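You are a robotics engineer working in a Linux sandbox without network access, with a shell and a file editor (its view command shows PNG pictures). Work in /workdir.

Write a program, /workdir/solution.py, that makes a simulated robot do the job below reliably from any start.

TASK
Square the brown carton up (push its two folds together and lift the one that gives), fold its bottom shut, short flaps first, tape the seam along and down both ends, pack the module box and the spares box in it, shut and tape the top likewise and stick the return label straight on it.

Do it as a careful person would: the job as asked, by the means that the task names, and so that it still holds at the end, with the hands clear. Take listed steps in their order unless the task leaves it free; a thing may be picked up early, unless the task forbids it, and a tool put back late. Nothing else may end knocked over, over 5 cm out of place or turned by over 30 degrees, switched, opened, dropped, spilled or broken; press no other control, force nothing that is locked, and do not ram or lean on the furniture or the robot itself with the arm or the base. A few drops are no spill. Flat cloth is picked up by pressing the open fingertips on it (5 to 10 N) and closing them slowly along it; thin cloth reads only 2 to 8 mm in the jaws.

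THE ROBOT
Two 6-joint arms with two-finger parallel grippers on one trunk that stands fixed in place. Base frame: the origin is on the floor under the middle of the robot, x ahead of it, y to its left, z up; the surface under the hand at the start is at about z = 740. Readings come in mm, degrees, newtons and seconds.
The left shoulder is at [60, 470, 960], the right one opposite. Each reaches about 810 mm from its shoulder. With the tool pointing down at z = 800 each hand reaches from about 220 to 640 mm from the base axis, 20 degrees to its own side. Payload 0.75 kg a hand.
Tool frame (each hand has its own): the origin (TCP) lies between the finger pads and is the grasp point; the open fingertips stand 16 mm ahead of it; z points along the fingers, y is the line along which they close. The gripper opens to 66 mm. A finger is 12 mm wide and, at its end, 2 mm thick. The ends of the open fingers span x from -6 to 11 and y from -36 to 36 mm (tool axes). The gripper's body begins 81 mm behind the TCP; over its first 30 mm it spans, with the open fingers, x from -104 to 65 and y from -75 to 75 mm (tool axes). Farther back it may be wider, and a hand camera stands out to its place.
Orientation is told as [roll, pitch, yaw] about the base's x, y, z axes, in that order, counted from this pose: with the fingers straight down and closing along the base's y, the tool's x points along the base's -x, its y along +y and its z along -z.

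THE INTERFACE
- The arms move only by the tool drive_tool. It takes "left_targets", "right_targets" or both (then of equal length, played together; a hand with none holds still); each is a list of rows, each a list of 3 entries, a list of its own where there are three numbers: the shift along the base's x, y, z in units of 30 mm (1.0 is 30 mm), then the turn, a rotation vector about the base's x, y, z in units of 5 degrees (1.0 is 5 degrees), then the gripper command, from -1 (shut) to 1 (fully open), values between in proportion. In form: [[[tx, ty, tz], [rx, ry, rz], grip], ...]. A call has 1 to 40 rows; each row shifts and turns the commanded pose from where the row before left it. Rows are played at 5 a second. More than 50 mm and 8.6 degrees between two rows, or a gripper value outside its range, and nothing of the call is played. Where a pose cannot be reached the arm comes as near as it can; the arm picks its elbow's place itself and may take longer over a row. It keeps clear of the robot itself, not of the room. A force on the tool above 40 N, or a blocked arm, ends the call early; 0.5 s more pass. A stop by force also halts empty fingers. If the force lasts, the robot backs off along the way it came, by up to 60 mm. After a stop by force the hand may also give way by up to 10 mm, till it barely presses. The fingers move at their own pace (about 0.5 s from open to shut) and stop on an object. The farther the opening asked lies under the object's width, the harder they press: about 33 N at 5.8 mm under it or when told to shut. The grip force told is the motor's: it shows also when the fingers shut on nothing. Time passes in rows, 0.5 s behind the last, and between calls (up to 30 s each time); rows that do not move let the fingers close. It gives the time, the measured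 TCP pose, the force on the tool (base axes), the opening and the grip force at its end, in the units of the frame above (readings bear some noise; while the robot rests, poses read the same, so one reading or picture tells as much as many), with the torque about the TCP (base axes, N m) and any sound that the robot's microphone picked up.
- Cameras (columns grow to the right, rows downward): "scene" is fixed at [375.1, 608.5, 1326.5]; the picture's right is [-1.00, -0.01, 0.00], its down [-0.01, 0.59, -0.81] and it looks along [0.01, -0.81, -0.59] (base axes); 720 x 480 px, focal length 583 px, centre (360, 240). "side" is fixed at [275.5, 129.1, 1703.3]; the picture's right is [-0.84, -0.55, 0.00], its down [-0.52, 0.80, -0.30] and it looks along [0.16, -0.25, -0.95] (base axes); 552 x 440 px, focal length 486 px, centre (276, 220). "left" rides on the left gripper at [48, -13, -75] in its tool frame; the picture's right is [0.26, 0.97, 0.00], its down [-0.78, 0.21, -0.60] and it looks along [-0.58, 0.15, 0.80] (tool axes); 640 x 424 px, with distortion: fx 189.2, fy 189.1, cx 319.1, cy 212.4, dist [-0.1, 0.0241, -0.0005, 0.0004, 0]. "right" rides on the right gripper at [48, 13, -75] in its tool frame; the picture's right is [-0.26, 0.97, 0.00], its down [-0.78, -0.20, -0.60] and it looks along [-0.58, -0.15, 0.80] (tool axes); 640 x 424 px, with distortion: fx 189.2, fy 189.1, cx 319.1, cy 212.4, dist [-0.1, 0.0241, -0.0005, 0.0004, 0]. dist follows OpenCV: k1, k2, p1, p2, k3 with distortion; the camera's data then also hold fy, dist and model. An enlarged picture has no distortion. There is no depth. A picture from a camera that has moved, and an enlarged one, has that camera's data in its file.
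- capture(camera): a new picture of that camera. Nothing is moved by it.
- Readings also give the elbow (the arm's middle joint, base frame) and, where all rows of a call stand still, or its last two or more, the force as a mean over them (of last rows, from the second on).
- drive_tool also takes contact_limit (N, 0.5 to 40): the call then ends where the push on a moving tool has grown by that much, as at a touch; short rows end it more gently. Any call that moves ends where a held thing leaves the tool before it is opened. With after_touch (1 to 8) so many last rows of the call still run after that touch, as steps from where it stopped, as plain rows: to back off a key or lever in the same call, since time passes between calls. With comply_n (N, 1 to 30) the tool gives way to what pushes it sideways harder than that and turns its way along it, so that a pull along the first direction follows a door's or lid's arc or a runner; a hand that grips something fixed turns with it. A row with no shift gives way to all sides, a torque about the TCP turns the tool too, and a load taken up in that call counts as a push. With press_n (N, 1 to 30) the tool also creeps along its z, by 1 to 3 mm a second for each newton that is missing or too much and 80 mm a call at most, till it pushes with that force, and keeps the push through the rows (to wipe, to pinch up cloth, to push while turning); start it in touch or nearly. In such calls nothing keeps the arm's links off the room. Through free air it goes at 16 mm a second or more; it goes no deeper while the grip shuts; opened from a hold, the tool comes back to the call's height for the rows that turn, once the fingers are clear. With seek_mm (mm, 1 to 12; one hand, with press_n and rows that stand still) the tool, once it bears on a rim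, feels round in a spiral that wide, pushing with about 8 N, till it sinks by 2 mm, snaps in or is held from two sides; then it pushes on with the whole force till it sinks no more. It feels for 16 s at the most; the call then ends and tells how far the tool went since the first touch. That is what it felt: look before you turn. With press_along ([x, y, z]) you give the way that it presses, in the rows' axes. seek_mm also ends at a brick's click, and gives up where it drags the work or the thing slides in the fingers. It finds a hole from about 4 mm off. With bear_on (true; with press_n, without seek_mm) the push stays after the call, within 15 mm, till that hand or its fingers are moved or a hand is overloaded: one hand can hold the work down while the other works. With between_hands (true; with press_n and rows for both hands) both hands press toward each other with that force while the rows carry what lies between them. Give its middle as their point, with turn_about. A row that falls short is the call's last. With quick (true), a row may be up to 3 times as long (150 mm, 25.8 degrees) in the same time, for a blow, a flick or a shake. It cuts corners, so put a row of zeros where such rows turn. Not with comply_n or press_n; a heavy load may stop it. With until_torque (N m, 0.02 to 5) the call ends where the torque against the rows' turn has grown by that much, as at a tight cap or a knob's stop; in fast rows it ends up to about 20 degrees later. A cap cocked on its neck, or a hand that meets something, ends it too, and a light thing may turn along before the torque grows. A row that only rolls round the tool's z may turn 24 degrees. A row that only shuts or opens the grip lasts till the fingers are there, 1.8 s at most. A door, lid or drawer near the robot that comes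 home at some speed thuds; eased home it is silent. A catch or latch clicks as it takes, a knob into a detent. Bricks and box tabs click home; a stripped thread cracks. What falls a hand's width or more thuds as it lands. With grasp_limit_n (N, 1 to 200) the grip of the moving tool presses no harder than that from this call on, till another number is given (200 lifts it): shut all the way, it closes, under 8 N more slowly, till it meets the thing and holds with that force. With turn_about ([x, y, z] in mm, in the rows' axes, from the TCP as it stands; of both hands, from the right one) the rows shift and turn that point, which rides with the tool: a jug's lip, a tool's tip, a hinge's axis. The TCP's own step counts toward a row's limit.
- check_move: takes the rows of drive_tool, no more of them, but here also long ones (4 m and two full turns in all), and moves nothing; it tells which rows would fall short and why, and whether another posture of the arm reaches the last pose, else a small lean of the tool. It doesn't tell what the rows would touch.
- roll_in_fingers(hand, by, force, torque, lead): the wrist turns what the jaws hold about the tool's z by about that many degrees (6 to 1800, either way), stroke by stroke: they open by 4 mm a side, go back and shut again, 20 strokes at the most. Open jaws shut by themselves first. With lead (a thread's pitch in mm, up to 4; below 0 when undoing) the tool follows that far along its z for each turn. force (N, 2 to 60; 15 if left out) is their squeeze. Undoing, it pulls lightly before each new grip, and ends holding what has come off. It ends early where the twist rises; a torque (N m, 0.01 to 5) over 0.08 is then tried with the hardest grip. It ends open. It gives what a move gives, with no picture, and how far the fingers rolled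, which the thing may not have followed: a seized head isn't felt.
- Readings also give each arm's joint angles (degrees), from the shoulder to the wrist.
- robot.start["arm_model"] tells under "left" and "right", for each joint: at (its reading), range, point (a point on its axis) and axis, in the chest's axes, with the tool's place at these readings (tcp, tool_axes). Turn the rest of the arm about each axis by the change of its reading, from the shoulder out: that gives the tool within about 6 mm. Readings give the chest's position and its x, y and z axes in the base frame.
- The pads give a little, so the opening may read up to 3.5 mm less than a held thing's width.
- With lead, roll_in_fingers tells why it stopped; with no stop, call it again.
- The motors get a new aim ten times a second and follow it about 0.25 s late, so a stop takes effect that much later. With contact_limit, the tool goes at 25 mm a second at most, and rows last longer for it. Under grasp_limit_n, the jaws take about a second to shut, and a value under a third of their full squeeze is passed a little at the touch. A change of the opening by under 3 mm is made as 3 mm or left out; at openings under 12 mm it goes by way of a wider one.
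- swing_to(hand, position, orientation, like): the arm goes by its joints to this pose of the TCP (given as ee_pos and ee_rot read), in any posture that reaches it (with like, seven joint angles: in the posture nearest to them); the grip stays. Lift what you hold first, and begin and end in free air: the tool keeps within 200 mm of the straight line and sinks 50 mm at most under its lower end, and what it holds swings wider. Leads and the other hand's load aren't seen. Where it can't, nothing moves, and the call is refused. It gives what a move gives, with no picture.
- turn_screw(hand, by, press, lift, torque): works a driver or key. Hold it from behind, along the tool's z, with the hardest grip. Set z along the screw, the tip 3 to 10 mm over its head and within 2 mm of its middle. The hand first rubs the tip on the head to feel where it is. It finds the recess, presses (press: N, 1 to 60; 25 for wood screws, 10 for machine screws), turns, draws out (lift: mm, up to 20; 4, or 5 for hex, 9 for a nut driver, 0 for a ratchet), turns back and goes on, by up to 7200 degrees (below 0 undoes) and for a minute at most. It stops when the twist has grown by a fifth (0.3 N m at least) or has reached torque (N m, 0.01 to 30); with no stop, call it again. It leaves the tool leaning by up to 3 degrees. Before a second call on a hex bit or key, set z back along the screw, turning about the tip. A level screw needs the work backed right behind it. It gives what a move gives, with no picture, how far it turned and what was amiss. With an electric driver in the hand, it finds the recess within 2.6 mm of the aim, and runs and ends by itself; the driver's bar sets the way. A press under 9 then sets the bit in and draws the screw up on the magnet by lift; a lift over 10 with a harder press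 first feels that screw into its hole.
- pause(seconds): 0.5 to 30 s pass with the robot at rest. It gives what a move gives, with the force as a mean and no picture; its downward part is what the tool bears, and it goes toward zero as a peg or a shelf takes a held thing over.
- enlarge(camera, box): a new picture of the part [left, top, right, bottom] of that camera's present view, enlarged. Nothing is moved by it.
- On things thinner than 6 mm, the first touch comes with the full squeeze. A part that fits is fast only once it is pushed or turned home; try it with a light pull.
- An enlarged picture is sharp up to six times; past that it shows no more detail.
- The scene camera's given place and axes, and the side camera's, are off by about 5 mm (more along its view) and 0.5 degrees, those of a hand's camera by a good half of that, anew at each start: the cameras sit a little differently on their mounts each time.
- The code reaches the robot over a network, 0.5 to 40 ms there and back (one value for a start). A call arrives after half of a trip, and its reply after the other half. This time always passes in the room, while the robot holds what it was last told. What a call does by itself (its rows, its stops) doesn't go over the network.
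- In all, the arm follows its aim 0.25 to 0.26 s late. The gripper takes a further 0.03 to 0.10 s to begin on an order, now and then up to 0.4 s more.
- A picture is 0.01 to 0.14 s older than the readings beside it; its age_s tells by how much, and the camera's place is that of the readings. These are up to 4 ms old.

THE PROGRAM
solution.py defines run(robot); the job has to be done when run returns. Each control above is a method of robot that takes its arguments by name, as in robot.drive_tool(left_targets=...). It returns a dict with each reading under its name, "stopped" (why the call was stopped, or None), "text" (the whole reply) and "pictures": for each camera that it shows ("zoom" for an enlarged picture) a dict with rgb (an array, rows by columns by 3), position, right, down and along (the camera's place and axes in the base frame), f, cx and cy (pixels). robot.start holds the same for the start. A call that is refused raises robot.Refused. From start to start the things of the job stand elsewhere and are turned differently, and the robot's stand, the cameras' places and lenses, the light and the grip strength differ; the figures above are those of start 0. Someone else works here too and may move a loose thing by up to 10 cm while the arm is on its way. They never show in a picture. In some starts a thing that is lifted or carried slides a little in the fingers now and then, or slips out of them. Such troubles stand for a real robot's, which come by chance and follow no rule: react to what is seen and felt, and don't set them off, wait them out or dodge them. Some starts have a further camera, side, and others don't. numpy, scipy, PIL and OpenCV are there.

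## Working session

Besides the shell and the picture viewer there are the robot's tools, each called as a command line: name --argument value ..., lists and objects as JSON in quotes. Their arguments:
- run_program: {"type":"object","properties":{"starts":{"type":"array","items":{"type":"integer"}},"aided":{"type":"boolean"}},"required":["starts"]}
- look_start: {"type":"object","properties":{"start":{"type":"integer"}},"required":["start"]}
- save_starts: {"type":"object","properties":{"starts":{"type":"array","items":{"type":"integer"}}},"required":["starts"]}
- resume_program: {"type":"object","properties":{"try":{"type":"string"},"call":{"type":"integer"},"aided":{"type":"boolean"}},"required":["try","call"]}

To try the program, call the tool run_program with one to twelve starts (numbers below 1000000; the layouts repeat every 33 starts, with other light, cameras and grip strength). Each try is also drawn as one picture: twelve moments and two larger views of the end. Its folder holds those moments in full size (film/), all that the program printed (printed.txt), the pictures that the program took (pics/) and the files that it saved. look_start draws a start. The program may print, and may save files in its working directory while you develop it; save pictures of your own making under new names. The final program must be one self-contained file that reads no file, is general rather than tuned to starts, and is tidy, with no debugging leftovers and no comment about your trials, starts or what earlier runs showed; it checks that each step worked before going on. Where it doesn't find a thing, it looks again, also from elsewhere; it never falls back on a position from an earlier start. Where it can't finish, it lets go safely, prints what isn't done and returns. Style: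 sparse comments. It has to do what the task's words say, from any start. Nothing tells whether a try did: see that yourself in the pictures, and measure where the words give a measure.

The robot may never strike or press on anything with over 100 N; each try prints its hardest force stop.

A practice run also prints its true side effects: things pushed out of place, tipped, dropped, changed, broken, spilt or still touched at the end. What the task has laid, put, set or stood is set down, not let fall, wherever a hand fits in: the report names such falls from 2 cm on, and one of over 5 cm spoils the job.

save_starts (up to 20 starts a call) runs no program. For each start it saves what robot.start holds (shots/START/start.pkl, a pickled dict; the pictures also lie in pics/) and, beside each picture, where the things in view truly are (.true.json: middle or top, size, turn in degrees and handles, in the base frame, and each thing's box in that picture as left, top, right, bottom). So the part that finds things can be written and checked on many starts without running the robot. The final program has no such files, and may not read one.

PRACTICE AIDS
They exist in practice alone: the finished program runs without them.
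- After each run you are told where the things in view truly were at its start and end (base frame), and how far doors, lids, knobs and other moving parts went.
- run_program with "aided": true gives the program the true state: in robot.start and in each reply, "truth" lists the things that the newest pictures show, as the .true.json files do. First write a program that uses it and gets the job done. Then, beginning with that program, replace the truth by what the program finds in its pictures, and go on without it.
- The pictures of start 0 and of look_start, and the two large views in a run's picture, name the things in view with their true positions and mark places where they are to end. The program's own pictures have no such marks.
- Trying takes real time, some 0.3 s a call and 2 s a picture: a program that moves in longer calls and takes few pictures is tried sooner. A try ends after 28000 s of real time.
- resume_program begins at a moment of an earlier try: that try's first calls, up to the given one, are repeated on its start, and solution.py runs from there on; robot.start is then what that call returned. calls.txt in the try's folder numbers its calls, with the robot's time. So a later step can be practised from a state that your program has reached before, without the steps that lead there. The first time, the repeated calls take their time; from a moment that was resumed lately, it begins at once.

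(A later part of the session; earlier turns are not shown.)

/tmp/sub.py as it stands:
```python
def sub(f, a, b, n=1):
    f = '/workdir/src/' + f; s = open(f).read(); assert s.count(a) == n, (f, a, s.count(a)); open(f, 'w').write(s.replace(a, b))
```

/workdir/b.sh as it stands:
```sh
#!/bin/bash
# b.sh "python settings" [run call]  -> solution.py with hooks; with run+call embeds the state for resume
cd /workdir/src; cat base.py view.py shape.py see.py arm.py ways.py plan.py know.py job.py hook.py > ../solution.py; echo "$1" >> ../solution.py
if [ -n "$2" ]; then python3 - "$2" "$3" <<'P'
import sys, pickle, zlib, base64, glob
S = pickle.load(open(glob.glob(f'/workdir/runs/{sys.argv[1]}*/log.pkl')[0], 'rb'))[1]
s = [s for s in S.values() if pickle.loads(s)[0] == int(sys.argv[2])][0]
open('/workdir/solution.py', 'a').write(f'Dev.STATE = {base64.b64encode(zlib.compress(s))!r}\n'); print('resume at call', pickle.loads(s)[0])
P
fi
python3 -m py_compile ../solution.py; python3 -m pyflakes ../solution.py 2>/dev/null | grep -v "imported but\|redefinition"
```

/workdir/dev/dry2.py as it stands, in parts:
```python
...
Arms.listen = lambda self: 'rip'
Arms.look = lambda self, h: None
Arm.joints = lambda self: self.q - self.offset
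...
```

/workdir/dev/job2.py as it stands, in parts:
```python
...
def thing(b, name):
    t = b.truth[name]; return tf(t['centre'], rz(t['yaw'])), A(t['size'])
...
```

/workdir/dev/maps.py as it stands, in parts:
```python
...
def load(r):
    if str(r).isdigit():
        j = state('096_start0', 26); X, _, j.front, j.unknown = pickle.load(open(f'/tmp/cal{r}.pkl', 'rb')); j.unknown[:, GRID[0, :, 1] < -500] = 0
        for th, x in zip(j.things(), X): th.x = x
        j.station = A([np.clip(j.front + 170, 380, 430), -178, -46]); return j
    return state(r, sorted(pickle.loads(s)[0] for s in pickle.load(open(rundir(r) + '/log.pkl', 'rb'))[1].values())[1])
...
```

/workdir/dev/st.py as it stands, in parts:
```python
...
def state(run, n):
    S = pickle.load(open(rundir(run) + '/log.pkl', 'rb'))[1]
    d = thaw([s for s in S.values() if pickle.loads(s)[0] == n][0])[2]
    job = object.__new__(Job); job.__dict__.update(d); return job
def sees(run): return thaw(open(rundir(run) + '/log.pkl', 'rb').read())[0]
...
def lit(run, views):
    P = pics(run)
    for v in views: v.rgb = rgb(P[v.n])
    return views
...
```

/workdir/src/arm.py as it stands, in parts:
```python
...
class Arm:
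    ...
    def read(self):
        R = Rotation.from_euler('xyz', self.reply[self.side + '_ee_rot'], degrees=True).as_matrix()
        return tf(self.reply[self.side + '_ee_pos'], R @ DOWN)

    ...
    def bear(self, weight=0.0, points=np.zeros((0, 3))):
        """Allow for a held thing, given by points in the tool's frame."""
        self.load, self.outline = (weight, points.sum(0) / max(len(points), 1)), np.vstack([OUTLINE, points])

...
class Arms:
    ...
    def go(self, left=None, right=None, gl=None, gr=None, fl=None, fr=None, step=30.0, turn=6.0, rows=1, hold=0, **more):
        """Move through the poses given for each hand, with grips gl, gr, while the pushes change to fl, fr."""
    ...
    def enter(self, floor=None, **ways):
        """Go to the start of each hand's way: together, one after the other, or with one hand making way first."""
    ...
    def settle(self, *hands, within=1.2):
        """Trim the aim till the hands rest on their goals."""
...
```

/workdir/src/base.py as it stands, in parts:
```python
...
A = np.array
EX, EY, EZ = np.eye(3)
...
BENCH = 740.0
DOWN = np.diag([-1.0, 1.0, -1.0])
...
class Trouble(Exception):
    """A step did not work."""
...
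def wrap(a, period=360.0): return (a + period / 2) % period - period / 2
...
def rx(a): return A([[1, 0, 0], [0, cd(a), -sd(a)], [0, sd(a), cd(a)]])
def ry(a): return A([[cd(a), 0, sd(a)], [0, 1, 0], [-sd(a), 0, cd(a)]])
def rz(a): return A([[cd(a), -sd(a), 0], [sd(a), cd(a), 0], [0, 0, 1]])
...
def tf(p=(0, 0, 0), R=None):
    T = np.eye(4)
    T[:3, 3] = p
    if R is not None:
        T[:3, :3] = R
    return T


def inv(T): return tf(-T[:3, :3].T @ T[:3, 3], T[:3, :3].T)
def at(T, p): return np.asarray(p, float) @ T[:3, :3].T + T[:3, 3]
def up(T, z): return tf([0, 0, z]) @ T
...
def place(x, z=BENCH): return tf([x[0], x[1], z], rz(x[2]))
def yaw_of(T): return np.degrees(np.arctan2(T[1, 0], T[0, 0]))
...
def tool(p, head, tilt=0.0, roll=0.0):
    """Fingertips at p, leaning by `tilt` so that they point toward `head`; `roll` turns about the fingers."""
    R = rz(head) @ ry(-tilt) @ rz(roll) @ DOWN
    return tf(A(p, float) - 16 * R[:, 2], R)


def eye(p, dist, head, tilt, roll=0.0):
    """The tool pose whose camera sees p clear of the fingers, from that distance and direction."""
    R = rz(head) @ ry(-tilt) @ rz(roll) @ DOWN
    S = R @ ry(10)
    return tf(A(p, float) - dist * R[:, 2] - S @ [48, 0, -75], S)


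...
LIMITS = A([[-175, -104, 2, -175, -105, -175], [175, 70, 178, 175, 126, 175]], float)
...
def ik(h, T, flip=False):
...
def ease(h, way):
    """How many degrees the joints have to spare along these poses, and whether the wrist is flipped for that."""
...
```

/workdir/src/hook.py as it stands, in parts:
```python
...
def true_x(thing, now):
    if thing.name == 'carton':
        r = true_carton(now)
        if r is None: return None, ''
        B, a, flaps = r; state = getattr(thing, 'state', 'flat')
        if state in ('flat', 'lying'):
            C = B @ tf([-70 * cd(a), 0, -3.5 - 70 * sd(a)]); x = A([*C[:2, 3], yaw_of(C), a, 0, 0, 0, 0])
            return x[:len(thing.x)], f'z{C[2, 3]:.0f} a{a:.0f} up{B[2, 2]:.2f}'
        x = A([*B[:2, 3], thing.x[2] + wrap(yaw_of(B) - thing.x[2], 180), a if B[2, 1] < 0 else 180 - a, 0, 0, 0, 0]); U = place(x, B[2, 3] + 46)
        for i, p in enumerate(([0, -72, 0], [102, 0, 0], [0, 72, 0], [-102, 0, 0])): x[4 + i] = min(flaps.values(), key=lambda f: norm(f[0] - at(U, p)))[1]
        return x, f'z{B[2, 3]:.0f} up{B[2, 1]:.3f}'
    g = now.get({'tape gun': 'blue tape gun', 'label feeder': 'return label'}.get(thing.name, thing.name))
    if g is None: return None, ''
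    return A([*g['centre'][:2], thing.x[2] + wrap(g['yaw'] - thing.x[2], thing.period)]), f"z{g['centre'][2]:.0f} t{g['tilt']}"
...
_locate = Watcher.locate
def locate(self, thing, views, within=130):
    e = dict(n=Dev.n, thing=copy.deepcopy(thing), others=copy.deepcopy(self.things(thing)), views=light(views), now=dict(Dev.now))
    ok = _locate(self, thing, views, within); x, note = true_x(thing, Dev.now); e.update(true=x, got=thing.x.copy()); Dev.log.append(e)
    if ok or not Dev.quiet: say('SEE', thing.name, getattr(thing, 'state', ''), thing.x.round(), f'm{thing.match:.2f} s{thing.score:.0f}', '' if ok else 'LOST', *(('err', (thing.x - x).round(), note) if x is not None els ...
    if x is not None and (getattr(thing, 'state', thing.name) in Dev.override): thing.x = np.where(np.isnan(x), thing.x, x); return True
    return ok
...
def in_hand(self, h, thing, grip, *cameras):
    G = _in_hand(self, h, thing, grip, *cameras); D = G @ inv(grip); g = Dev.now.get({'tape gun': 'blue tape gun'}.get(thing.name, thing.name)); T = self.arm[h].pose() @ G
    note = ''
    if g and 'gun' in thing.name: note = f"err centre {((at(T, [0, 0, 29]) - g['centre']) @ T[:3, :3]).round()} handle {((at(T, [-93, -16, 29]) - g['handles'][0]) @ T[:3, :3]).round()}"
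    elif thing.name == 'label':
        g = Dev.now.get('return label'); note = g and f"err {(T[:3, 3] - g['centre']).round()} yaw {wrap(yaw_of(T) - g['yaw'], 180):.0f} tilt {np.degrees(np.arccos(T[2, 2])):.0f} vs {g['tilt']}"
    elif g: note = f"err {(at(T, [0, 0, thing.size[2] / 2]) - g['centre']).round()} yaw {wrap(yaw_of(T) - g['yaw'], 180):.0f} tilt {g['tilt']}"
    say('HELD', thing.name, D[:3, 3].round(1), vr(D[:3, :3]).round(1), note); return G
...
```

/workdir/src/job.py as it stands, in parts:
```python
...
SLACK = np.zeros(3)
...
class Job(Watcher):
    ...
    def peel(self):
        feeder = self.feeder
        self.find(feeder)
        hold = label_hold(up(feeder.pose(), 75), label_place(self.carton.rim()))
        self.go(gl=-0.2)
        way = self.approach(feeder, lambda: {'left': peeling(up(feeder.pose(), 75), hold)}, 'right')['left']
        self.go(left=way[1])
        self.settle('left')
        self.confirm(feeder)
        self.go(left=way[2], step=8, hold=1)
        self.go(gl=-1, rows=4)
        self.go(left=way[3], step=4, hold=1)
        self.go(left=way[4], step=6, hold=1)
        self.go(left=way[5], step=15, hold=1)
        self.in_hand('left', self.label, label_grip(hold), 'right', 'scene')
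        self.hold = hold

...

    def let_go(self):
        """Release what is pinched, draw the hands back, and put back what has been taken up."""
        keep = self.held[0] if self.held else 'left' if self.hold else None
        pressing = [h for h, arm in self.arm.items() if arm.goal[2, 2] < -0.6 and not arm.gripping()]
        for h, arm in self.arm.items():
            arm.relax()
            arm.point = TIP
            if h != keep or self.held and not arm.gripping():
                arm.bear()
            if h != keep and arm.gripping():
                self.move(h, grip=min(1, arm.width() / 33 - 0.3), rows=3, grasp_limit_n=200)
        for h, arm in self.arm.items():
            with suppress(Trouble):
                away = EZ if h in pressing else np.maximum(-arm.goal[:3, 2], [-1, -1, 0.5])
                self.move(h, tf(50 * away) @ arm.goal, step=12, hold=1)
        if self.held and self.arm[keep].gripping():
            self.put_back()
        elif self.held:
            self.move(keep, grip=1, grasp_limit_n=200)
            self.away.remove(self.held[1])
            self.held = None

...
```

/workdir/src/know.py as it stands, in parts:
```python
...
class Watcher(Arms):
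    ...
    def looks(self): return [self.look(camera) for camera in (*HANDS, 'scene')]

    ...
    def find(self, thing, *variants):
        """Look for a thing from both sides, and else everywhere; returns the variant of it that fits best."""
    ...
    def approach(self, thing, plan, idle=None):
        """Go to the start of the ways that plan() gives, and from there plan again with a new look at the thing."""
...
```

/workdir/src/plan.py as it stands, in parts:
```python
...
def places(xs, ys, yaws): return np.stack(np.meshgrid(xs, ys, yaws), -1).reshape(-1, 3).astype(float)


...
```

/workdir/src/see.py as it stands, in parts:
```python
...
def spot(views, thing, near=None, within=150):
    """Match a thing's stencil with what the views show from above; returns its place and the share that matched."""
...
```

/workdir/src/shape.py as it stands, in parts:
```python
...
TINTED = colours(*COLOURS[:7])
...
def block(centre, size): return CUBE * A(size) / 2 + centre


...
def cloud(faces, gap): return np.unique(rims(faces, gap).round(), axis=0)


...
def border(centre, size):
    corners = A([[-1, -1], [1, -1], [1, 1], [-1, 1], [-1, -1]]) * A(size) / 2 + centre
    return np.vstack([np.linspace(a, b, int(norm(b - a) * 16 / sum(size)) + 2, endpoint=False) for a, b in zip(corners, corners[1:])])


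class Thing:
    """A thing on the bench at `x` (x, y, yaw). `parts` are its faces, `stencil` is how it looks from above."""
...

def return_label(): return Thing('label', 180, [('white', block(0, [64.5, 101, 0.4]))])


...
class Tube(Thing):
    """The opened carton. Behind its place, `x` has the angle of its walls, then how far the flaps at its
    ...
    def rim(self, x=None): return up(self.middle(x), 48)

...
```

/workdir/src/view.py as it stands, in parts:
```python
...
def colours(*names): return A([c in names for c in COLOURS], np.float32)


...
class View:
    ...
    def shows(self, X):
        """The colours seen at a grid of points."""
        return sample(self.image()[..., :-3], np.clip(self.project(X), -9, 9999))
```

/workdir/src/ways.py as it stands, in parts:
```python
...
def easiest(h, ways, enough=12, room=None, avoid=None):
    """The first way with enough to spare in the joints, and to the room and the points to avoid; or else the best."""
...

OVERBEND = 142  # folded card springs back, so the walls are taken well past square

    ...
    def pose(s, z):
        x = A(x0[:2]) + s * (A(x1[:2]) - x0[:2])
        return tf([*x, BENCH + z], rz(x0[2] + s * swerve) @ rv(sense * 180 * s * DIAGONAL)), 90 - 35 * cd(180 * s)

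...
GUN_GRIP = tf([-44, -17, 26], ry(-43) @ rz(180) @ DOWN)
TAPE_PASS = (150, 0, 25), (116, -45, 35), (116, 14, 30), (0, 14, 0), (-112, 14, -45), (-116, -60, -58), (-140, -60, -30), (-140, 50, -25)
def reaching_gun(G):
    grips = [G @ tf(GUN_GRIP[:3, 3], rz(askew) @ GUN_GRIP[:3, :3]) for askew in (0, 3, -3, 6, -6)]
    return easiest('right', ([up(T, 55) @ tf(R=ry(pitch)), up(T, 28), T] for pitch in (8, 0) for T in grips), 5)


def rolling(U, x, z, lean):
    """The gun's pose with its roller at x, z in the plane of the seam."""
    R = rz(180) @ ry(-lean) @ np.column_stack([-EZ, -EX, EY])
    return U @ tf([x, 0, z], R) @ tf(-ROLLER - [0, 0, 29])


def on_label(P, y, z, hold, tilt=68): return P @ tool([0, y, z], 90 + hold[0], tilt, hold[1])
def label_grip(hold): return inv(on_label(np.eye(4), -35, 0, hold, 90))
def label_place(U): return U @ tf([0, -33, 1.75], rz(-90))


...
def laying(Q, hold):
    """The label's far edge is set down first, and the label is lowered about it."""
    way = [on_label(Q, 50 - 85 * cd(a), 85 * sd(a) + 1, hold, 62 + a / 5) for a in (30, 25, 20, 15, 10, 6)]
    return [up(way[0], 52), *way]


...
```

```bash
cd /workdir/src; PYTHONPATH=/tmp python3 - <<'P'
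from sub import sub
s = open('job.py').read()
i, j = s.index("        self.in_hand('left', self.label, label_grip(hold), 'right', 'scene')\n        self.hold = hold"), s.index("    def let_go(self):")
s = s[:i] + '''        if spot(self.looks(), feeder, feeder.x, 30)[1] > 0.5:
            raise Trouble('the label has stayed on the feeder')
        self.hold = hold

    def pat(self, Q, *places):
        self.go(gr=0.1)
        self.enter(Q[2, 3], right=[over_label(Q, places[0], 60), over_label(Q, places[-1], 0)])
        for y in places:
            self.go(right=over_label(Q, y, 15), step=15)
            self.go(right=over_label(Q, y, 3), step=6)
            self.go(fr=-6 * EZ, rows=2, hold=1)
            self.go(right=up(self.right.goal, 12), fr=SLACK)

    def lay_label(self):
        tube, hold, grip = self.carton, self.hold, label_grip(self.hold)
        self.left.bear(0, at(grip, cloud(self.label.local, 30)))
        way = self.approach(tube, lambda: {'left': laying(label_place(tube.rim()), hold)}, 'right')['left']
        self.left.bear()
        Q = label_place(tube.rim())
        self.go(left=up(way[1], 14))
        slip = grip @ inv(self.in_hand('left', self.label, grip, 'right', 'scene'))
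        self.go(left=up(way[1], 14) @ slip)
        self.settle('left')
        self.go(left=[T @ slip for T in way[1:]], step=4, hold=1)
        self.pat(Q, 40, 15)
        self.hold = None
        self.go(left=on_label(Q, -35, 14, hold, 62) @ slip, gl=-0.6, rows=4)
        self.go(left=on_label(Q, -70, 14, hold, 62) @ slip, step=5, hold=1)
        self.go(left=on_label(Q, -120, 80, hold, 62))

    def stick(self):
        tube = self.carton
        if self.hold:
            self.lay_label()
        Q = label_place(tube.rim())
        self.pat(Q, -10, -30, -44)
        self.go(right=over_label(Q, -44, 90))
        self.find(tube)
        label = return_label(Q[2, 3] + 0.5 - BENCH, [*Q[:2, 3], yaw_of(Q)])
        if not self.locate(label, self.looks(), 80):
            raise Trouble('the label is not to be seen on the carton')
        if abs(wrap(label.x[2] - tube.x[2], 90)) > 6:
            print('Not done: the label is not straight')

''' + s[j:]
open('job.py', 'w').write(s)
sub('ways.py', '''def label_grip(hold): return inv(on_label(np.eye(4), -35, 0, hold, 90))
def label_place(U): return U @ tf([0, -33, 1.75], rz(-90))
''', '''def over_label(Q, y, z): return Q @ tool([0, y, z], -90, 25)
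def label_place(U): return U @ tf([0, -33, 1.75], rz(-90))


def label_grip(hold):
    """The label's pose in the tool's frame; it droops from the fingertips."""
    return inv(on_label(np.eye(4), 0, 0, hold, 90)) @ tf(R=rx(-10)) @ tf([0, 35, 0])
''')
sub('shape.py', "def return_label(): return Thing('label', 180, [('white', block(0, [64.5, 101, 0.4]))])", '''def return_label(high=0.0, x=None):
    label = Thing('label', 180, [('white', block([0, 0, high], [64.5, 101, 0.4]))],
                  [(colours('white', 'grey'), border(0, (52, 88))), (TINTED, border(0, (76, 112)))], high)
    label.x = A(x)
    return label''')
sub('hook.py', "'label feeder': 'return label'}.get(thing.name, thing.name))\n    if g is None", "'label feeder': 'return label', 'label': 'return label'}.get(thing.name, thing.name))\n    if g is None")
P
cd ..; cat > /tmp/g.py <<'P'
exec(open('/workdir/dev/st.py').read())
for run in ('108_start10', '108_start7', '105'):
    E = sees(run); f = [e for e in E if e['thing'].name == 'label feeder']
    feeder = f[-1]['thing']
    print(run, 'before', [round(float(spot(lit(run, e['views']), feeder, feeder.x, 30)[1]), 2) for e in f], 'after', [round(float(spot(lit(run, e['views']), feeder, feeder.x, 30)[1]), 2) for e in E[-2:]])
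    e = E[-1]; tube = e['thing']; tube.x = e['got']; Q = label_place(tube.rim())
    for off in ([0, 0, 0], [30, 20, 20]):
        label = return_label(Q[2, 3] + 0.5 - BENCH, A([*Q[:2, 3], yaw_of(Q)]) + off)
        job = object.__new__(Job); job.things = lambda *a: [tube]
        print(_locate(job, label, e['views'], 80), label.x, round(label.match, 2), label.score, wrap(label.x[2] - tube.x[2], 90).round(1), e['now']['return label']['centre'], e['now']['return label']['yaw'], e['true'][:3])
P
python3 /tmp/g.py
```

```text
108_start10 before [0.89, 0.68, 0.64] after [0.36, 0.38]
True [ 402.5 -196.2 -137. ] 0.92 91.74311926605505 -0.2 [409.0, -197.0, 840.0] -137.0 [ 436.2 -178.1  -46.5]
True [ 402.4 -196.3 -136.2] 0.92 90.75 0.6 [409.0, -197.0, 840.0] -137.0 [ 436.2 -178.1  -46.5]
108_start7 before [0.95, 0.91, 0.85] after [0.45, 0.39]
True [ 400.2 -200.  -133.4] 0.96 103.2212389380531 0.2 [404.0, -197.0, 840.0] -133.0 [ 429.2 -175.9  -43.4]
True [ 400.3 -200.  -133.2] 0.95 101.22522522522523 0.4 [404.0, -197.0, 840.0] -133.0 [ 429.2 -175.9  -43.4]
105 before [0.93, 0.89, 0.84] after [0.22, 0.24]
True [ 407.3 -200.6 -136.6] 0.95 82.27173913043478 0.3 [411.0, -202.0, 840.0] -137.0 [ 435.9 -179.5  -47.2]
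True [ 407.3 -200.6 -136.4] 0.95 86.26041666666666 0.5 [411.0, -202.0, 840.0] -137.0 [ 435.9 -179.5  -47.2]
```

```bash
cd /workdir; cat > /tmp/g.py <<'P'
exec(open('/workdir/dev/st.py').read())
for run in ('108_start10', '108_start7', '105'):
    E = sees(run); f = [e for e in E if e['thing'].name == 'label feeder']
    feeder = f[-1]['thing']; P = at(feeder.pose(), np.insert(border(0, (50, 84)), 2, 75, axis=1))[None]
    for tag, es in (('before', f), ('after', E[-2:])):
        print(run, tag, [[(round(float((v.shows(P) @ colours('white')).mean()), 2), round(float((v.shows(P) @ colours('white', 'grey')).mean()), 2)) for v in lit(run, e['views'])] for e in es])
P
python3 /tmp/g.py
```

```text
108_start10 before [[(0.64, 1.0), (0.47, 1.0), (0.3, 0.73)], [(0.84, 1.0), (0.57, 0.99), (0.0, 0.02)], [(0.94, 1.0), (0.48, 0.99), (0.0, 0.01)]]
108_start10 after [[(0.0, 0.0), (0.0, 0.0), (0.0, 0.03)], [(0.0, 0.04), (0.0, 0.0), (0.0, 0.03)]]
108_start7 before [[(0.99, 1.0), (0.72, 1.0), (0.89, 1.0)], [(0.98, 1.0), (0.64, 1.0), (0.89, 1.0)], [(0.99, 1.0), (0.74, 1.0), (0.89, 1.0)]]
108_start7 after [[(0.0, 0.0), (0.01, 0.11), (0.0, 0.05)], [(0.0, 0.03), (0.0, 0.0), (0.0, 0.05)]]
105 before [[(0.82, 1.0), (0.79, 1.0), (0.87, 1.0)], [(0.96, 1.0), (0.51, 1.0), (0.88, 1.0)], [(0.99, 1.0), (0.63, 1.0), (0.87, 1.0)]]
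105 after [[(0.0, 0.0), (0.0, 0.0), (0.0, 0.01)], [(0.0, 0.0), (0.0, 0.0), (0.0, 0.01)]]
```

```bash
cd /workdir/src; PYTHONPATH=/tmp python3 - <<'P'
from sub import sub
sub('job.py', '''        if spot(self.looks(), feeder, feeder.x, 30)[1] > 0.5:
''', '''        paper = at(feeder.pose(), np.insert(border(0, (50, 84)), 2, 75, axis=1))[None]
        if np.median([(v.shows(paper) @ colours('white', 'grey')).mean() for v in self.looks()]) > 0.7:
''')
P
cd ..; sed -i 's/^Arms.look = lambda self, h: None/Arms.look = lambda self, h: type("V", (), dict(shows=lambda s, P: np.zeros((1, 1, 10))))()/' dev/dry2.py; python3 dev/dry2.py 108_start9 | grep -v hop; ./b.sh "Dev.tries = 4"; cat > /workdir/S <<'E'
#!/bin/bash
# S n : steps and troubles of the last n runs
cd /workdir; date; for r in $(ls -t runs | head -$1); do echo "== $r $(grep STEP runs/$r/log.txt | sed 's/\[\([0-9]*\)\] STEP \([0-9]*\).*/\2@\1/' | tr '\n' ' ')"; grep "TROUB\|CRASH\|HELD label\|SEE label \[" runs/$r/log.txt | sed 's/(the readings are from//' | cut -c1-190; done
E
chmod +x S
```

```text
108_start9
  ok 379
```

run_program --starts '[4,9,12,13]' --aided true

```text
start 4: the program ran to its end; ended at 1252 s after 710 calls; force stops 1, the hardest at 40 N; side effects: none; picture: runs/109_start4/film.png
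truly, at the start (base frame, mm): brown carton middle [301.0, -203.0, 742.0], turned -77.0 degrees; module box middle [337.0, 5.0, 755.0], turned 178.0 degrees; brown carton inside top [260.0, -213.0, 813.0], turned -77.0 degrees; spares box middle [446.0, 172.0, 756.0], turned 170.0 degrees; return label middle [508.0, 25.0, 815.0], turned -86.0 degrees; brown carton back top flap middle [415.0, -320.0, 751.0], turned to 0.0 degrees (shut 90.0, open 0.0); brown carton back wall middle [333.0, -340.0, 751.0], turned to 178.0 degrees (shut 90.0, open 0.0); label feeder middle [541.0, 27.0, 777.0], turned -86.0 degrees; brown carton back bottom flap middle [251.0, -359.0, 751.0], turned to 0.0 degrees (shut 90.0, open 0.0); brown carton front top flap middle [383.0, -184.0, 742.0], turned to 0.0 degrees (shut 90.0, open 0.0); brown carton left top flap middle [372.0, -156.0, 748.0], turned to 0.0 degrees (shut 90.0, open 0.0); brown carton left wall middle [295.0, -174.0, 748.0], turned to 2.0 degrees (shut 90.0, open 0.0); blue tape gun middle [501.0, -562.0, 769.0], turned 4.0 degrees; guide pin middle [390.0, 310.0, 753.0], turned -87.0 degrees; power socket middle [325.0, 310.0, 749.0], turned 3.0 degrees; brown carton front bottom flap middle [220.0, -222.0, 742.0], turned to 0.0 degrees (shut 90.0, open 0.0)
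truly, at the end (base frame, mm): brown carton middle [432.0, -131.0, 790.0], turned -47.0 degrees; brown carton inside top [379.0, -179.0, 748.0], turned -47.0 degrees; spares box middle [377.0, -179.0, 793.0], turned -48.0 degrees; return label middle [352.0, -196.0, 840.0], turned -138.0 degrees; brown carton left top flap middle [332.0, -130.0, 834.0], turned to 89.9 degrees (shut 90.0, open 0.0); brown carton back top flap middle [349.0, -201.0, 838.0], turned to 90.2 degrees (shut 90.0, open 0.0); brown carton front top flap middle [406.0, -155.0, 838.0], turned to 90.2 degrees (shut 90.0, open 0.0); brown carton left wall middle [309.0, -103.0, 790.0], turned to 91.7 degrees (shut 90.0, open 0.0); brown carton back wall middle [323.0, -225.0, 790.0], turned to 88.3 degrees (shut 90.0, open 0.0); brown carton right top flap middle [423.0, -226.0, 834.0], turned to 89.9 degrees (shut 90.0, open 0.0); brown carton left bottom flap middle [332.0, -130.0, 745.0], turned to 89.7 degrees (shut 90.0, open 0.0); brown carton back bottom flap middle [349.0, -201.0, 742.0], turned to 90.0 degrees (shut 90.0, open 0.0); label feeder middle [541.0, 27.0, 777.0], turned -86.0 degrees; blue tape gun middle [505.0, -560.0, 769.0], turned 4.0 degrees; power socket middle [325.0, 310.0, 749.0], turned 3.0 degrees
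truly, parts that move: brown carton back top flap turns from 90 (shut) to 0 (open) degrees: 0 at the start, -59.5 to 90.4 on the way, 90.2 at the end; brown carton back wall turns from 90 (shut) to 0 (open) degrees: 178 at the start, 45 to 178 on the way, 88.3 at the end; brown carton back bottom flap turns from 90 (shut) to 0 (open) degrees: 0 at the start, -1.5 to 90.4 on the way, 90 at the end; brown carton front top flap turns from 90 (shut) to 0 (open) degrees: 0 at the start, -56.8 to 90.4 on the way, 90.2 at the end; brown carton left top flap turns from 90 (shut) to 0 (open) degrees: 0 at the start, -1.2 to 103.1 on the way, 89.9 at the end; brown carton left wall turns from 90 (shut) to 0 (open) degrees: 2 at the start, 2 to 135 on the way, 91.7 at the end; brown carton front bottom flap turns from 90 (shut) to 0 (open) degrees: 0 at the start, -1.5 to 90.4 on the way, 90 at the end; brown carton left bottom flap turns from 90 (shut) to 0 (open) degrees: 0 at the start, 0 to 104.6 on the way, 89.7 at the end
[145] 1 stopped in row 21 (right hand): the force on the tool passed its limit at 40 N (the readings are from after th

start 9: the program ran to its end; ended at 1132 s after 643 calls; force stops 1, the hardest at 40 N; side effects: none; picture: runs/109_start9/film.png
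truly, at the start (base frame, mm): module box middle [478.0, 174.0, 755.0], turned 91.0 degrees; brown carton inside top [459.0, -80.0, 813.0], turned -98.0 degrees; spares box middle [302.0, 105.0, 756.0], turned -154.0 degrees; return label middle [566.0, 118.0, 815.0], turned -102.0 degrees; brown carton front bottom flap middle [418.0, -74.0, 742.0], turned to 0.0 degrees (shut 90.0, open 0.0); brown carton left bottom flap middle [426.0, -45.0, 748.0], turned to 0.0 degrees (shut 90.0, open 0.0); brown carton back bottom flap middle [399.0, -213.0, 751.0], turned to 0.0 degrees (shut 90.0, open 0.0); brown carton right bottom flap middle [399.0, -243.0, 744.0], turned to -0.0 degrees (shut 90.0, open 0.0); brown carton left wall middle [505.0, -56.0, 748.0], turned to 2.0 degrees (shut 90.0, open 0.0); brown carton back wall middle [482.0, -224.0, 751.0], turned to 178.0 degrees (shut 90.0, open 0.0); brown carton right wall middle [478.0, -254.0, 744.0], turned to 2.0 degrees (shut 90.0, open 0.0); power socket middle [375.0, 360.0, 749.0], turned 3.0 degrees; label feeder middle [598.0, 111.0, 777.0], turned -102.0 degrees; brown carton left top flap middle [584.0, -66.0, 748.0], turned to 0.0 degrees (shut 90.0, open 0.0); guide pin middle [440.0, 360.0, 753.0], turned -87.0 degrees; brown carton front top flap middle [584.0, -97.0, 742.0], turned to 0.0 degrees (shut 90.0, open 0.0)
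truly, at the end (base frame, mm): brown carton middle [462.0, -130.0, 790.0], turned -47.0 degrees; module box middle [408.0, -179.0, 762.0], turned 132.0 degrees; brown carton inside top [410.0, -178.0, 748.0], turned -47.0 degrees; spares box middle [407.0, -178.0, 793.0], turned 131.0 degrees; return label middle [382.0, -195.0, 840.0], turned -138.0 degrees; brown carton left top flap middle [363.0, -129.0, 834.0], turned to 89.9 degrees (shut 90.0, open 0.0); brown carton back top flap middle [380.0, -200.0, 838.0], turned to 90.2 degrees (shut 90.0, open 0.0); brown carton front top flap middle [436.0, -154.0, 838.0], turned to 90.2 degrees (shut 90.0, open 0.0); brown carton left wall middle [339.0, -102.0, 790.0], turned to 91.6 degrees (shut 90.0, open 0.0); brown carton back wall middle [354.0, -224.0, 790.0], turned to 88.4 degrees (shut 90.0, open 0.0); brown carton right top flap middle [454.0, -225.0, 834.0], turned to 89.9 degrees (shut 90.0, open 0.0); brown carton left bottom flap middle [363.0, -129.0, 745.0], turned to 89.7 degrees (shut 90.0, open 0.0); brown carton right wall middle [477.0, -252.0, 790.0], turned to 91.6 degrees (shut 90.0, open 0.0); brown carton back bottom flap middle [380.0, -200.0, 742.0], turned to 90.0 degrees (shut 90.0, open 0.0); brown carton front bottom flap middle [436.0, -154.0, 742.0], turned to 90.0 degrees (shut 90.0, open 0.0); blue tape gun middle [471.0, -471.0, 769.0], turned -11.0 degrees
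truly, parts that move: brown carton front bottom flap turns from 90 (shut) to 0 (open) degrees: 0 at the start, -1.5 to 90.4 on the way, 90 at the end; brown carton left bottom flap turns from 90 (shut) to 0 (open) degrees: 0 at the start, 0 to 115.5 on the way, 89.7 at the end; brown carton back bottom flap turns from 90 (shut) to 0 (open) degrees: 0 at the start, -1.5 to 90.4 on the way, 90 at the end; brown carton right bottom flap turns from 90 (shut) to 0 (open) degrees: -0 at the start, -0 to 108.8 on the way, 89.7 at the end; brown carton left wall turns from 90 (shut) to 0 (open) degrees: 2 at the start, 2 to 135 on the way, 91.6 at the end; brown carton back wall turns from 90 (shut) to 0 (open) degrees: 178 at the start, 45 to 178 on the way, 88.4 at the end; brown carton right wall turns from 90 (shut) to 0 (open) degrees: 2 at the start, 2 to 135 on the way, 91.6 at the end; brown carton left top flap turns from 90 (shut) to 0 (open) degrees: 0 at the start, 0 to 100.7 on the way, 89.9 at the end
[108] 1 stopped in row 22 (right hand): the force on the tool passed its limit at 40 N (the readings are from after th

start 12: the program ran to its end; ended at 1197 s after 691 calls; force stops 1, the hardest at 40 N; side effects: none; picture: runs/109_start12/film.png
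truly, at the start (base frame, mm): brown carton middle [480.0, -192.0, 742.0], turned -111.0 degrees; module box middle [377.0, -24.0, 755.0], turned 10.0 degrees; brown carton inside top [440.0, -177.0, 813.0], turned -111.0 degrees; spares box middle [367.0, 94.0, 756.0], turned -113.0 degrees; return label middle [546.0, 42.0, 815.0], turned -96.0 degrees; brown carton back bottom flap middle [351.0, -292.0, 751.0], turned to 0.0 degrees (shut 90.0, open 0.0); brown carton front bottom flap middle [401.0, -162.0, 742.0], turned to 0.0 degrees (shut 90.0, open 0.0); brown carton left bottom flap middle [416.0, -135.0, 748.0], turned to 0.0 degrees (shut 90.0, open 0.0); brown carton back wall middle [430.0, -322.0, 751.0], turned to 178.0 degrees (shut 90.0, open 0.0); brown carton left wall middle [490.0, -164.0, 748.0], turned to 2.0 degrees (shut 90.0, open 0.0); brown carton right bottom flap middle [344.0, -322.0, 744.0], turned to -0.0 degrees (shut 90.0, open 0.0); brown carton right wall middle [419.0, -351.0, 744.0], turned to 2.0 degrees (shut 90.0, open 0.0); brown carton back top flap middle [508.0, -352.0, 751.0], turned to 0.0 degrees (shut 90.0, open 0.0); brown carton front top flap middle [558.0, -222.0, 742.0], turned to 0.0 degrees (shut 90.0, open 0.0); brown carton left top flap middle [565.0, -192.0, 748.0], turned to 0.0 degrees (shut 90.0, open 0.0); label feeder middle [579.0, 39.0, 777.0], turned -96.0 degrees
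truly, at the end (base frame, mm): brown carton middle [478.0, -126.0, 790.0], turned -47.0 degrees; module box middle [425.0, -175.0, 762.0], turned -47.0 degrees; brown carton inside top [426.0, -176.0, 748.0], turned -47.0 degrees; spares box middle [423.0, -177.0, 793.0], turned -48.0 degrees; return label middle [398.0, -197.0, 840.0], turned -136.0 degrees; brown carton left top flap middle [378.0, -127.0, 834.0], turned to 89.9 degrees (shut 90.0, open 0.0); brown carton back top flap middle [397.0, -198.0, 838.0], turned to 90.2 degrees (shut 90.0, open 0.0); brown carton front top flap middle [452.0, -151.0, 838.0], turned to 90.2 degrees (shut 90.0, open 0.0); brown carton left wall middle [354.0, -100.0, 790.0], turned to 91.6 degrees (shut 90.0, open 0.0); brown carton back wall middle [371.0, -222.0, 790.0], turned to 88.4 degrees (shut 90.0, open 0.0); brown carton right top flap middle [471.0, -222.0, 834.0], turned to 89.9 degrees (shut 90.0, open 0.0); brown carton left bottom flap middle [378.0, -127.0, 745.0], turned to 89.7 degrees (shut 90.0, open 0.0); brown carton right wall middle [494.0, -248.0, 790.0], turned to 91.6 degrees (shut 90.0, open 0.0); brown carton back bottom flap middle [397.0, -198.0, 742.0], turned to 90.0 degrees (shut 90.0, open 0.0); brown carton front bottom flap middle [452.0, -151.0, 742.0], turned to 90.0 degrees (shut 90.0, open 0.0); label feeder middle [579.0, 39.0, 777.0], turned -96.0 degrees
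truly, parts that move: brown carton back bottom flap turns from 90 (shut) to 0 (open) degrees: 0 at the start, -1.5 to 90.4 on the way, 90 at the end; brown carton front bottom flap turns from 90 (shut) to 0 (open) degrees: 0 at the start, -1.5 to 90.4 on the way, 90 at the end; brown carton left bottom flap turns from 90 (shut) to 0 (open) degrees: 0 at the start, -1.4 to 109.8 on the way, 89.7 at the end; brown carton back wall turns from 90 (shut) to 0 (open) degrees: 178 at the start, 45 to 178 on the way, 88.4 at the end; brown carton left wall turns from 90 (shut) to 0 (open) degrees: 2 at the start, 2 to 135 on the way, 91.6 at the end; brown carton right bottom flap turns from 90 (shut) to 0 (open) degrees: -0 at the start, -0 to 110.3 on the way, 89.7 at the end; brown carton right wall turns from 90 (shut) to 0 (open) degrees: 2 at the start, 2 to 135 on the way, 91.6 at the end; brown carton back top flap turns from 90 (shut) to 0 (open) degrees: 0 at the start, -58.5 to 90.4 on the way, 90.2 at the end
[137] 1 stopped in row 22 (right hand): the force on the tool passed its limit at 40 N (the readings are from after th

start 13: the program ran to its end; ended at 619 s after 363 calls; force stops 1, the hardest at 40 N; side effects: none; picture: runs/109_start13/film.png
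truly, at the start (base frame, mm): brown carton middle [341.0, -153.0, 742.0], turned -52.0 degrees; module box middle [291.0, 62.0, 755.0], turned 133.0 degrees; brown carton inside top [308.0, -179.0, 813.0], turned -52.0 degrees; spares box middle [351.0, 232.0, 756.0], turned -97.0 degrees; return label middle [503.0, 104.0, 815.0], turned -78.0 degrees; brown carton left wall middle [322.0, -129.0, 748.0], turned to 2.0 degrees (shut 90.0, open 0.0); brown carton left bottom flap middle [259.0, -178.0, 748.0], turned to 0.0 degrees (shut 90.0, open 0.0); label feeder middle [535.0, 111.0, 777.0], turned -78.0 degrees; brown carton front bottom flap middle [275.0, -204.0, 742.0], turned to 0.0 degrees (shut 90.0, open 0.0); brown carton left top flap middle [385.0, -80.0, 748.0], turned to 0.0 degrees (shut 90.0, open 0.0); brown carton back wall middle [427.0, -263.0, 751.0], turned to 178.0 degrees (shut 90.0, open 0.0); brown carton front top flap middle [407.0, -101.0, 742.0], turned to 0.0 degrees (shut 90.0, open 0.0); brown carton back bottom flap middle [361.0, -314.0, 751.0], turned to 0.0 degrees (shut 90.0, open 0.0); brown carton back top flap middle [493.0, -211.0, 751.0], turned to 0.0 degrees (shut 90.0, open 0.0); power socket middle [325.0, 360.0, 749.0], turned 3.0 degrees; guide pin middle [390.0, 360.0, 753.0], turned -87.0 degrees
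truly, at the end (base frame, mm): brown carton middle [328.0, -217.0, 859.0], turned -46.0 degrees; module box middle [237.0, 245.0, 755.0], turned 69.0 degrees; brown carton inside top [379.0, -167.0, 901.0], turned -46.0 degrees; spares box middle [351.0, 232.0, 756.0], turned -97.0 degrees; return label middle [503.0, 104.0, 815.0], turned -78.0 degrees; brown carton left bottom flap middle [333.0, -120.0, 905.0], turned to 86.9 degrees (shut 90.0, open 0.0); brown carton back bottom flap middle [411.0, -136.0, 929.0], turned to 51.9 degrees (shut 90.0, open 0.0); brown carton front bottom flap middle [348.0, -198.0, 929.0], turned to 52.1 degrees (shut 90.0, open 0.0); brown carton left wall middle [308.0, -94.0, 859.0], turned to 89.9 degrees (shut 90.0, open 0.0); brown carton back wall middle [431.0, -117.0, 859.0], turned to 90.1 degrees (shut 90.0, open 0.0); brown carton right bottom flap middle [426.0, -214.0, 905.0], turned to 86.9 degrees (shut 90.0, open 0.0); brown carton left top flap middle [308.0, -94.0, 779.0], turned to 0.0 degrees (shut 90.0, open 0.0); brown carton right wall middle [451.0, -240.0, 859.0], turned to 89.9 degrees (shut 90.0, open 0.0); brown carton back top flap middle [431.0, -117.0, 775.0], turned to 0.1 degrees (shut 90.0, open 0.0); brown carton front top flap middle [329.0, -217.0, 775.0], turned to 1.3 degrees (shut 90.0, open 0.0); brown carton right top flap middle [451.0, -240.0, 779.0], turned to -0.1 degrees (shut 90.0, open 0.0)
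truly, parts that move: brown carton left wall turns from 90 (shut) to 0 (open) degrees: 2 at the start, 2 to 135 on the way, 89.9 at the end; brown carton left bottom flap turns from 90 (shut) to 0 (open) degrees: 0 at the start, 0 to 105.5 on the way, 86.9 at the end; brown carton front bottom flap turns from 90 (shut) to 0 (open) degrees: 0 at the start, 0 to 90.4 on the way, 52.1 at the end; brown carton left top flap turns from 90 (shut) to 0 (open) degrees: 0 at the start, 0 to 0 on the way, 0 at the end; brown carton back wall turns from 90 (shut) to 0 (open) degrees: 178 at the start, 45 to 178 on the way, 90.1 at the end; brown carton front top flap turns from 90 (shut) to 0 (open) degrees: 0 at the start, -0.8 to 8.6 on the way, 1.3 at the end; brown carton back bottom flap turns from 90 (shut) to 0 (open) degrees: 0 at the start, 0 to 90.4 on the way, 51.9 at the end; brown carton back top flap turns from 90 (shut) to 0 (open) degrees: 0 at the start, -3.9 to 3.1 on the way, 0.1 at the end
[117] 1 stopped in row 22 (right hand): the force on the tool passed its limit at 40 N (the readings are from after th
[211] 3 the right arm cannot get there
[260] 3 the right arm cannot get there
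[309] 3 the right arm cannot get there
[358] 3 the right arm cannot get there
Not done 3
```

```bash
cd /workdir; ./S 4
```

```text
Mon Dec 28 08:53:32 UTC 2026
== 109_start4 0@0 1@26 2@183 3@206 4@322 5@356 6@389 7@449 8@512 9@632 10@659 
[145] TROUBLE stopped in row 21 (right hand): the force on the tool passed its limit at 40 N (the readings are fro square_up:1508 lift_fold:1553 go:803 check:818
[670] HELD label [0 0 0] [0 0 0] err [-1 2 3] yaw 0 tilt 32 vs 34
[710] SEE label [352 -193 -138] m0.95 s93 err [0 3 0] z840 t0
== 109_start12 0@0 1@26 2@175 3@196 4@309 5@336 6@369 7@434 8@495 9@616 10@642 
[137] TROUBLE stopped in row 22 (right hand): the force on the tool passed its limit at 40 N (the readings are fro square_up:1508 lift_fold:1553 go:803 check:818
[652] HELD label [2 -0.5 -0.3] [0.8 -1.1 0.1] err [6 2 1] yaw -1 tilt 33 vs 34
[691] SEE label [402 -197 -136] m0.96 s107 err [4 -0 0] z840 t0
== 109_start9 0@0 1@26 2@118 3@143 4@256 5@282 6@326 7@386 8@448 9@570 10@594 
[108] TROUBLE stopped in row 22 (right hand): the force on the tool passed its limit at 40 N (the readings are fro square_up:1508 lift_fold:1553 go:803 check:818
[604] HELD label [0 0 0] [0 0 0] err [2 -3 -1] yaw -1 tilt 32 vs 31
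[643] SEE label [381 -197 -138] m0.88 s81 err [-1 -2 -0] z840 t0
== 109_start13 0@0 1@26 2@127 3@149 
[117] TROUBLE stopped in row 22 (right hand): the force on the tool passed its limit at 40 N (the readings are fro square_up:1508 lift_fold:1553 go:803 check:818
[211] TROUBLE the right arm cannot get there seal:1718 grasp:1398 approach:1365 enter:856 route:847
[260] TROUBLE the right arm cannot get there seal:1718 grasp:1398 approach:1365 enter:856 route:847
[309] TROUBLE the right arm cannot get there seal:1718 grasp:1398 approach:1365 enter:856 route:847
[358] TROUBLE the right arm cannot get there seal:1718 grasp:1398 approach:1365 enter:856 route:847
```

```bash
cd /workdir; sed -i 's/^OVERBEND = 142  # folded card springs back, so the walls are taken well past square/OVERBEND = 135  # folded card springs back, so the walls are taken well past square/' src/ways.py; grep -n OVERBEND src/ways.py | head -1; grep -h "SEE carton lying" runs/109_start{4,9,12,13}/log.txt | grep -o " a8[0-9] " | tr '\n' ' '; ls shots | tr '\n' ' '; cat > /tmp/g.py <<'P'
exec(open('/workdir/dev/st.py').read())
job = state('109_start13', 149); print(job.gun.x, job.front)
G = job.gun.pose()
for pitch in (8, 0):
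  for askew in (0, 3, -3, 6, -6):
    T = G @ tf(GUN_GRIP[:3, 3], rz(askew) @ GUN_GRIP[:3, :3]); way = [up(T, 55) @ tf(R=ry(pitch)), up(T, 28), T]
    print(pitch, askew, ease('right', way), [ik('right', t, ease('right', way)[1]).round() for t in way[::2]])
print(LIMITS)
import os
for s in sorted(os.listdir('shots'), key=int):
    for f in glob.glob(f'shots/{s}/pics/*.true.json'):
        g = [t for t in (lambda d: d if isinstance(d, list) else d.get('things', []))(json.load(open(f))) if t['name'] == 'blue tape gun']
        if g:
            x = A([*g[0]['centre'][:2], g[0]['yaw']]); print(s, x, round(ease('right', reaching_gun(place(x)))[0], 1), end=' | '); break
P
python3 /tmp/g.py
```

```text
33:OVERBEND = 135  # folded card springs back, so the walls are taken well past square
 a86   a86   a86   a87   a87   a87   a82   a82   a82   a87   a87   a87  0 1 10 11 12 13 14 15 16 17 18 19 2 20 21 22 23 24 25 26 27 28 29 3 30 31 32 33 34 35 36 37 38 39 4 5 6 7 8 9 [ 378.5 -477.8   -0.9] 195.0
8 0 (-11.40971839302469, True) [array([ -10.,    9.,  168.,  -10.,  -48., -179.]), array([ -9.,  24., 163.,  -7., -50., 179.])]
8 3 (-11.76812534710649, True) [array([ -14.,    9.,  168.,  -17.,  -48., -179.]), array([-12.,  24., 163., -12., -50., 178.])]
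8 -3 (-12.207644348484479, True) [array([  -6.,    9.,  168.,   -3.,  -49., -180.]), array([ -6.,  24., 163.,  -2., -50., 180.])]
8 6 (-12.397282843245932, True) [array([ -18.,    9.,  167.,  -24.,  -48., -178.]), array([-15.,  24., 163., -18., -49., 177.])]
8 -6 (-12.565688663195687, True) [array([ -3.,   9., 168.,   5., -49., 180.]), array([  -3.,   24.,  163.,    3.,  -50., -179.])]
0 0 (-11.40971839302469, True) [array([  -9.,    1.,  165.,  -11.,  -29., -176.]), array([ -9.,  24., 163.,  -7., -50., 179.])]
0 3 (-11.76812534710649, True) [array([ -12.,    2.,  164.,  -20.,  -30., -173.]), array([-12.,  24., 163., -12., -50., 178.])]
0 -3 (-12.207644348484479, True) [array([  -6.,    1.,  165.,   -3.,  -29., -179.]), array([ -6.,  24., 163.,  -2., -50., 180.])]
0 6 (-12.397282843245932, True) [array([ -15.,    2.,  164.,  -28.,  -30., -170.]), array([-15.,  24., 163., -18., -49., 177.])]
0 -6 (-12.565688663195687, True) [array([ -3.,   1., 165.,   5., -29., 178.]), array([  -3.,   24.,  163.,    3.,  -50., -179.])]
[[-175. -104.    2. -175. -105. -175.]
 [ 175.   70.  178.  175.  126.  175.]]
4 [ 501. -562.    4.] 36.4 | 16 [ 435. -404.    6.] 9.1 | 24 [ 432. -463.   -3.] 9.0 | 32 [ 469. -479.   15.] 32.1 | 37 [ 501. -562.    4.] 36.4 | 38 [ 494. -410.   10.] 5.4 | 
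```

```bash
cd /workdir; grep -n "TRUNK =\|HULL =\|^BEND\|^HAND\b\|^UPPER" src/base.py; cat > /tmp/g.py <<'P'
exec(open('/workdir/dev/st.py').read())
def grip(p): return tf([-44, -17, 26], ry(-p) @ rz(180) @ DOWN)
def reach(G, GG):
    grips = [G @ tf(GG[:3, 3], rz(askew) @ GG[:3, :3]) for askew in (0, 3, -3, 6, -6)]
    return easiest('right', ([up(T, 55) @ tf(R=ry(pitch)), up(T, 28), T] for pitch in (8, 0) for T in grips), 5)
for p in (43, 38, 33, 28, 22, 15):
    GG = grip(p)
    print(p, 'pass', [int(ease('right', [rolling(Tube(s, [x, -178, -46]).rim(), *q) @ GG for q in TAPE_PASS])[0]) for s in ('inverted', 'upright') for x in (380, 405, 430)])
    for x in (360, 378, 400, 430, 470):
        print('    ', x, [int(ease('right', reach(place([x, y, yaw]), GG))[0]) for y in (-410, -478, -550) for yaw in (-12, -1, 12)])
P
python3 /tmp/g.py; for r in runs/10[1289]*; do python3 - $r <<'P'
import sys, pickle
exec(open('/workdir/dev/st.py').read())
r = sys.argv[1][5:]
try: j = state(r, 26); print(r, j.front, j.gun.x, end=' | ')
except Exception as e: pass
P
done
```

```text
76:TRUNK = A([188.0, 818])  # x and z of the upper front edge of what the hands have to keep off
77:HULL = A([[x, s * y, z] for s in (-1, 1) for x, y, z in ((-6, 36, 16), (11, 36, 16), (0, 52, -40), (0, 86, -85), (0, 86, -100), (55, 25, -68),
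80:UPPER, FORE, HAND, BEND = np.hypot(300, 60), 300.0, 200.0, np.degrees(np.arctan2(60, 300))
43 pass [30, 30, 30, 24, 23, 24]
     360 [-14, -14, -14, -14, -14, -14, -14, -14, -14]
     378 [-12, -12, -5, -12, -12, -5, -12, -12, -5]
     400 [6, 9, 10, 6, 6, 14, 6, 9, 14]
     430 [23, 10, 6, 11, 6, 23, 6, 24, 30]
     470 [30, 10, 8, 13, 6, 29, 10, 23, 35]
38 pass [26, 27, 27, 15, 14, 15]
     360 [-6, -4, 0, -6, -4, 0, -6, -4, 0]
     378 [0, 0, 0, 0, 0, 0, 0, 0, 0]
     400 [10, 12, 5, 10, 7, 17, 9, 13, 17]
     430 [25, 12, 7, 13, 7, 25, 7, 26, 31]
     470 [32, 13, 10, 16, 8, 32, 5, 27, 32]
33 pass [21, 21, 22, -1, -8, -8]
     360 [-4, -2, 2, -4, -2, 2, -4, -2, 2]
     378 [12, 13, 10, 11, 8, 13, 6, 13, 13]
     400 [15, 14, 6, 13, 8, 21, 11, 18, 22]
     430 [27, 15, 9, 16, 9, 24, 10, 21, 29]
     470 [23, 11, 10, 13, 10, 19, 8, 15, 29]
28 pass [11, 9, 11, -31, -2, -1]
     360 [-1, 1, 5, -1, 1, 5, -2, 1, 5]
     378 [15, 13, 7, 13, 11, 19, 9, 17, 22]
     400 [19, 9, 6, 9, 8, 16, 5, 14, 24]
     430 [18, 5, 5, 6, 5, 14, 4, 11, 25]
     470 [16, 8, 5, 5, -4, 13, -12, 8, 23]
22 pass [-23, -41, -28, -2, -4, -2]
     360 [5, -6, -20, -9, -18, 8, -7, 5, 9]
     378 [6, -7, -8, -10, -8, 5, -5, 6, 22]
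     400 [10, -4, -8, -7, -8, 10, -14, 10, 21]
     430 [12, 6, 3, 5, -8, 9, -1, 7, 22]
     470 [14, 6, 5, 7, 4, 12, 4, 10, 22]
15 pass [-18, -18, -5, 20, 21, 22]
     360 [10, 5, 2, 3, 1, 8, 4, 9, 20]
     378 [12, 6, 6, 6, 4, 10, 5, 11, 22]
     400 [15, 9, 7, 7, 7, 13, 5, 14, 24]
     430 [20, 13, 7, 14, 8, 19, 7, 19, 26]
     470 [27, 9, 7, 13, 6, 26, 9, 20, 28]
101_start0 250.0 [ 443.8 -524.2   11. ] | 101_start1 290.0 [ 498.1 -462.1    0.1] | 101_start2 240.0 [ 491.5 -486.3   22.1] | 101_start3 200.0 [ 438.6 -497.5    6.1] | 102_start0 250.0 [ 443.8 -524.1   11.1] | 102_start1 290.0 [ 497.7 -462.     0.1] | 102_start16 195.0 [ 433.3 -403.2    6.3] | 102_start3 200.0 [ 438.6 -497.7    6.1] | 108_start10 340.0 [ 548.1 -501.2    5.1] | 108_start4 195.0 [ 504.8 -558.5    4. ] | 108_start7 290.0 [ 502.8 -503.4    5.2] | 108_start9 245.0 [ 469.8 -470.9  -10. ] | 109_start12 300.0 [ 521.6 -516.2   21.2] | 109_start13 195.0 [ 378.5 -477.8   -0.9] | 109_start4 195.0 [ 504.4 -558.5    4. ] | 109_start9 245.0 [ 469.8 -470.9  -10. ] | 
```

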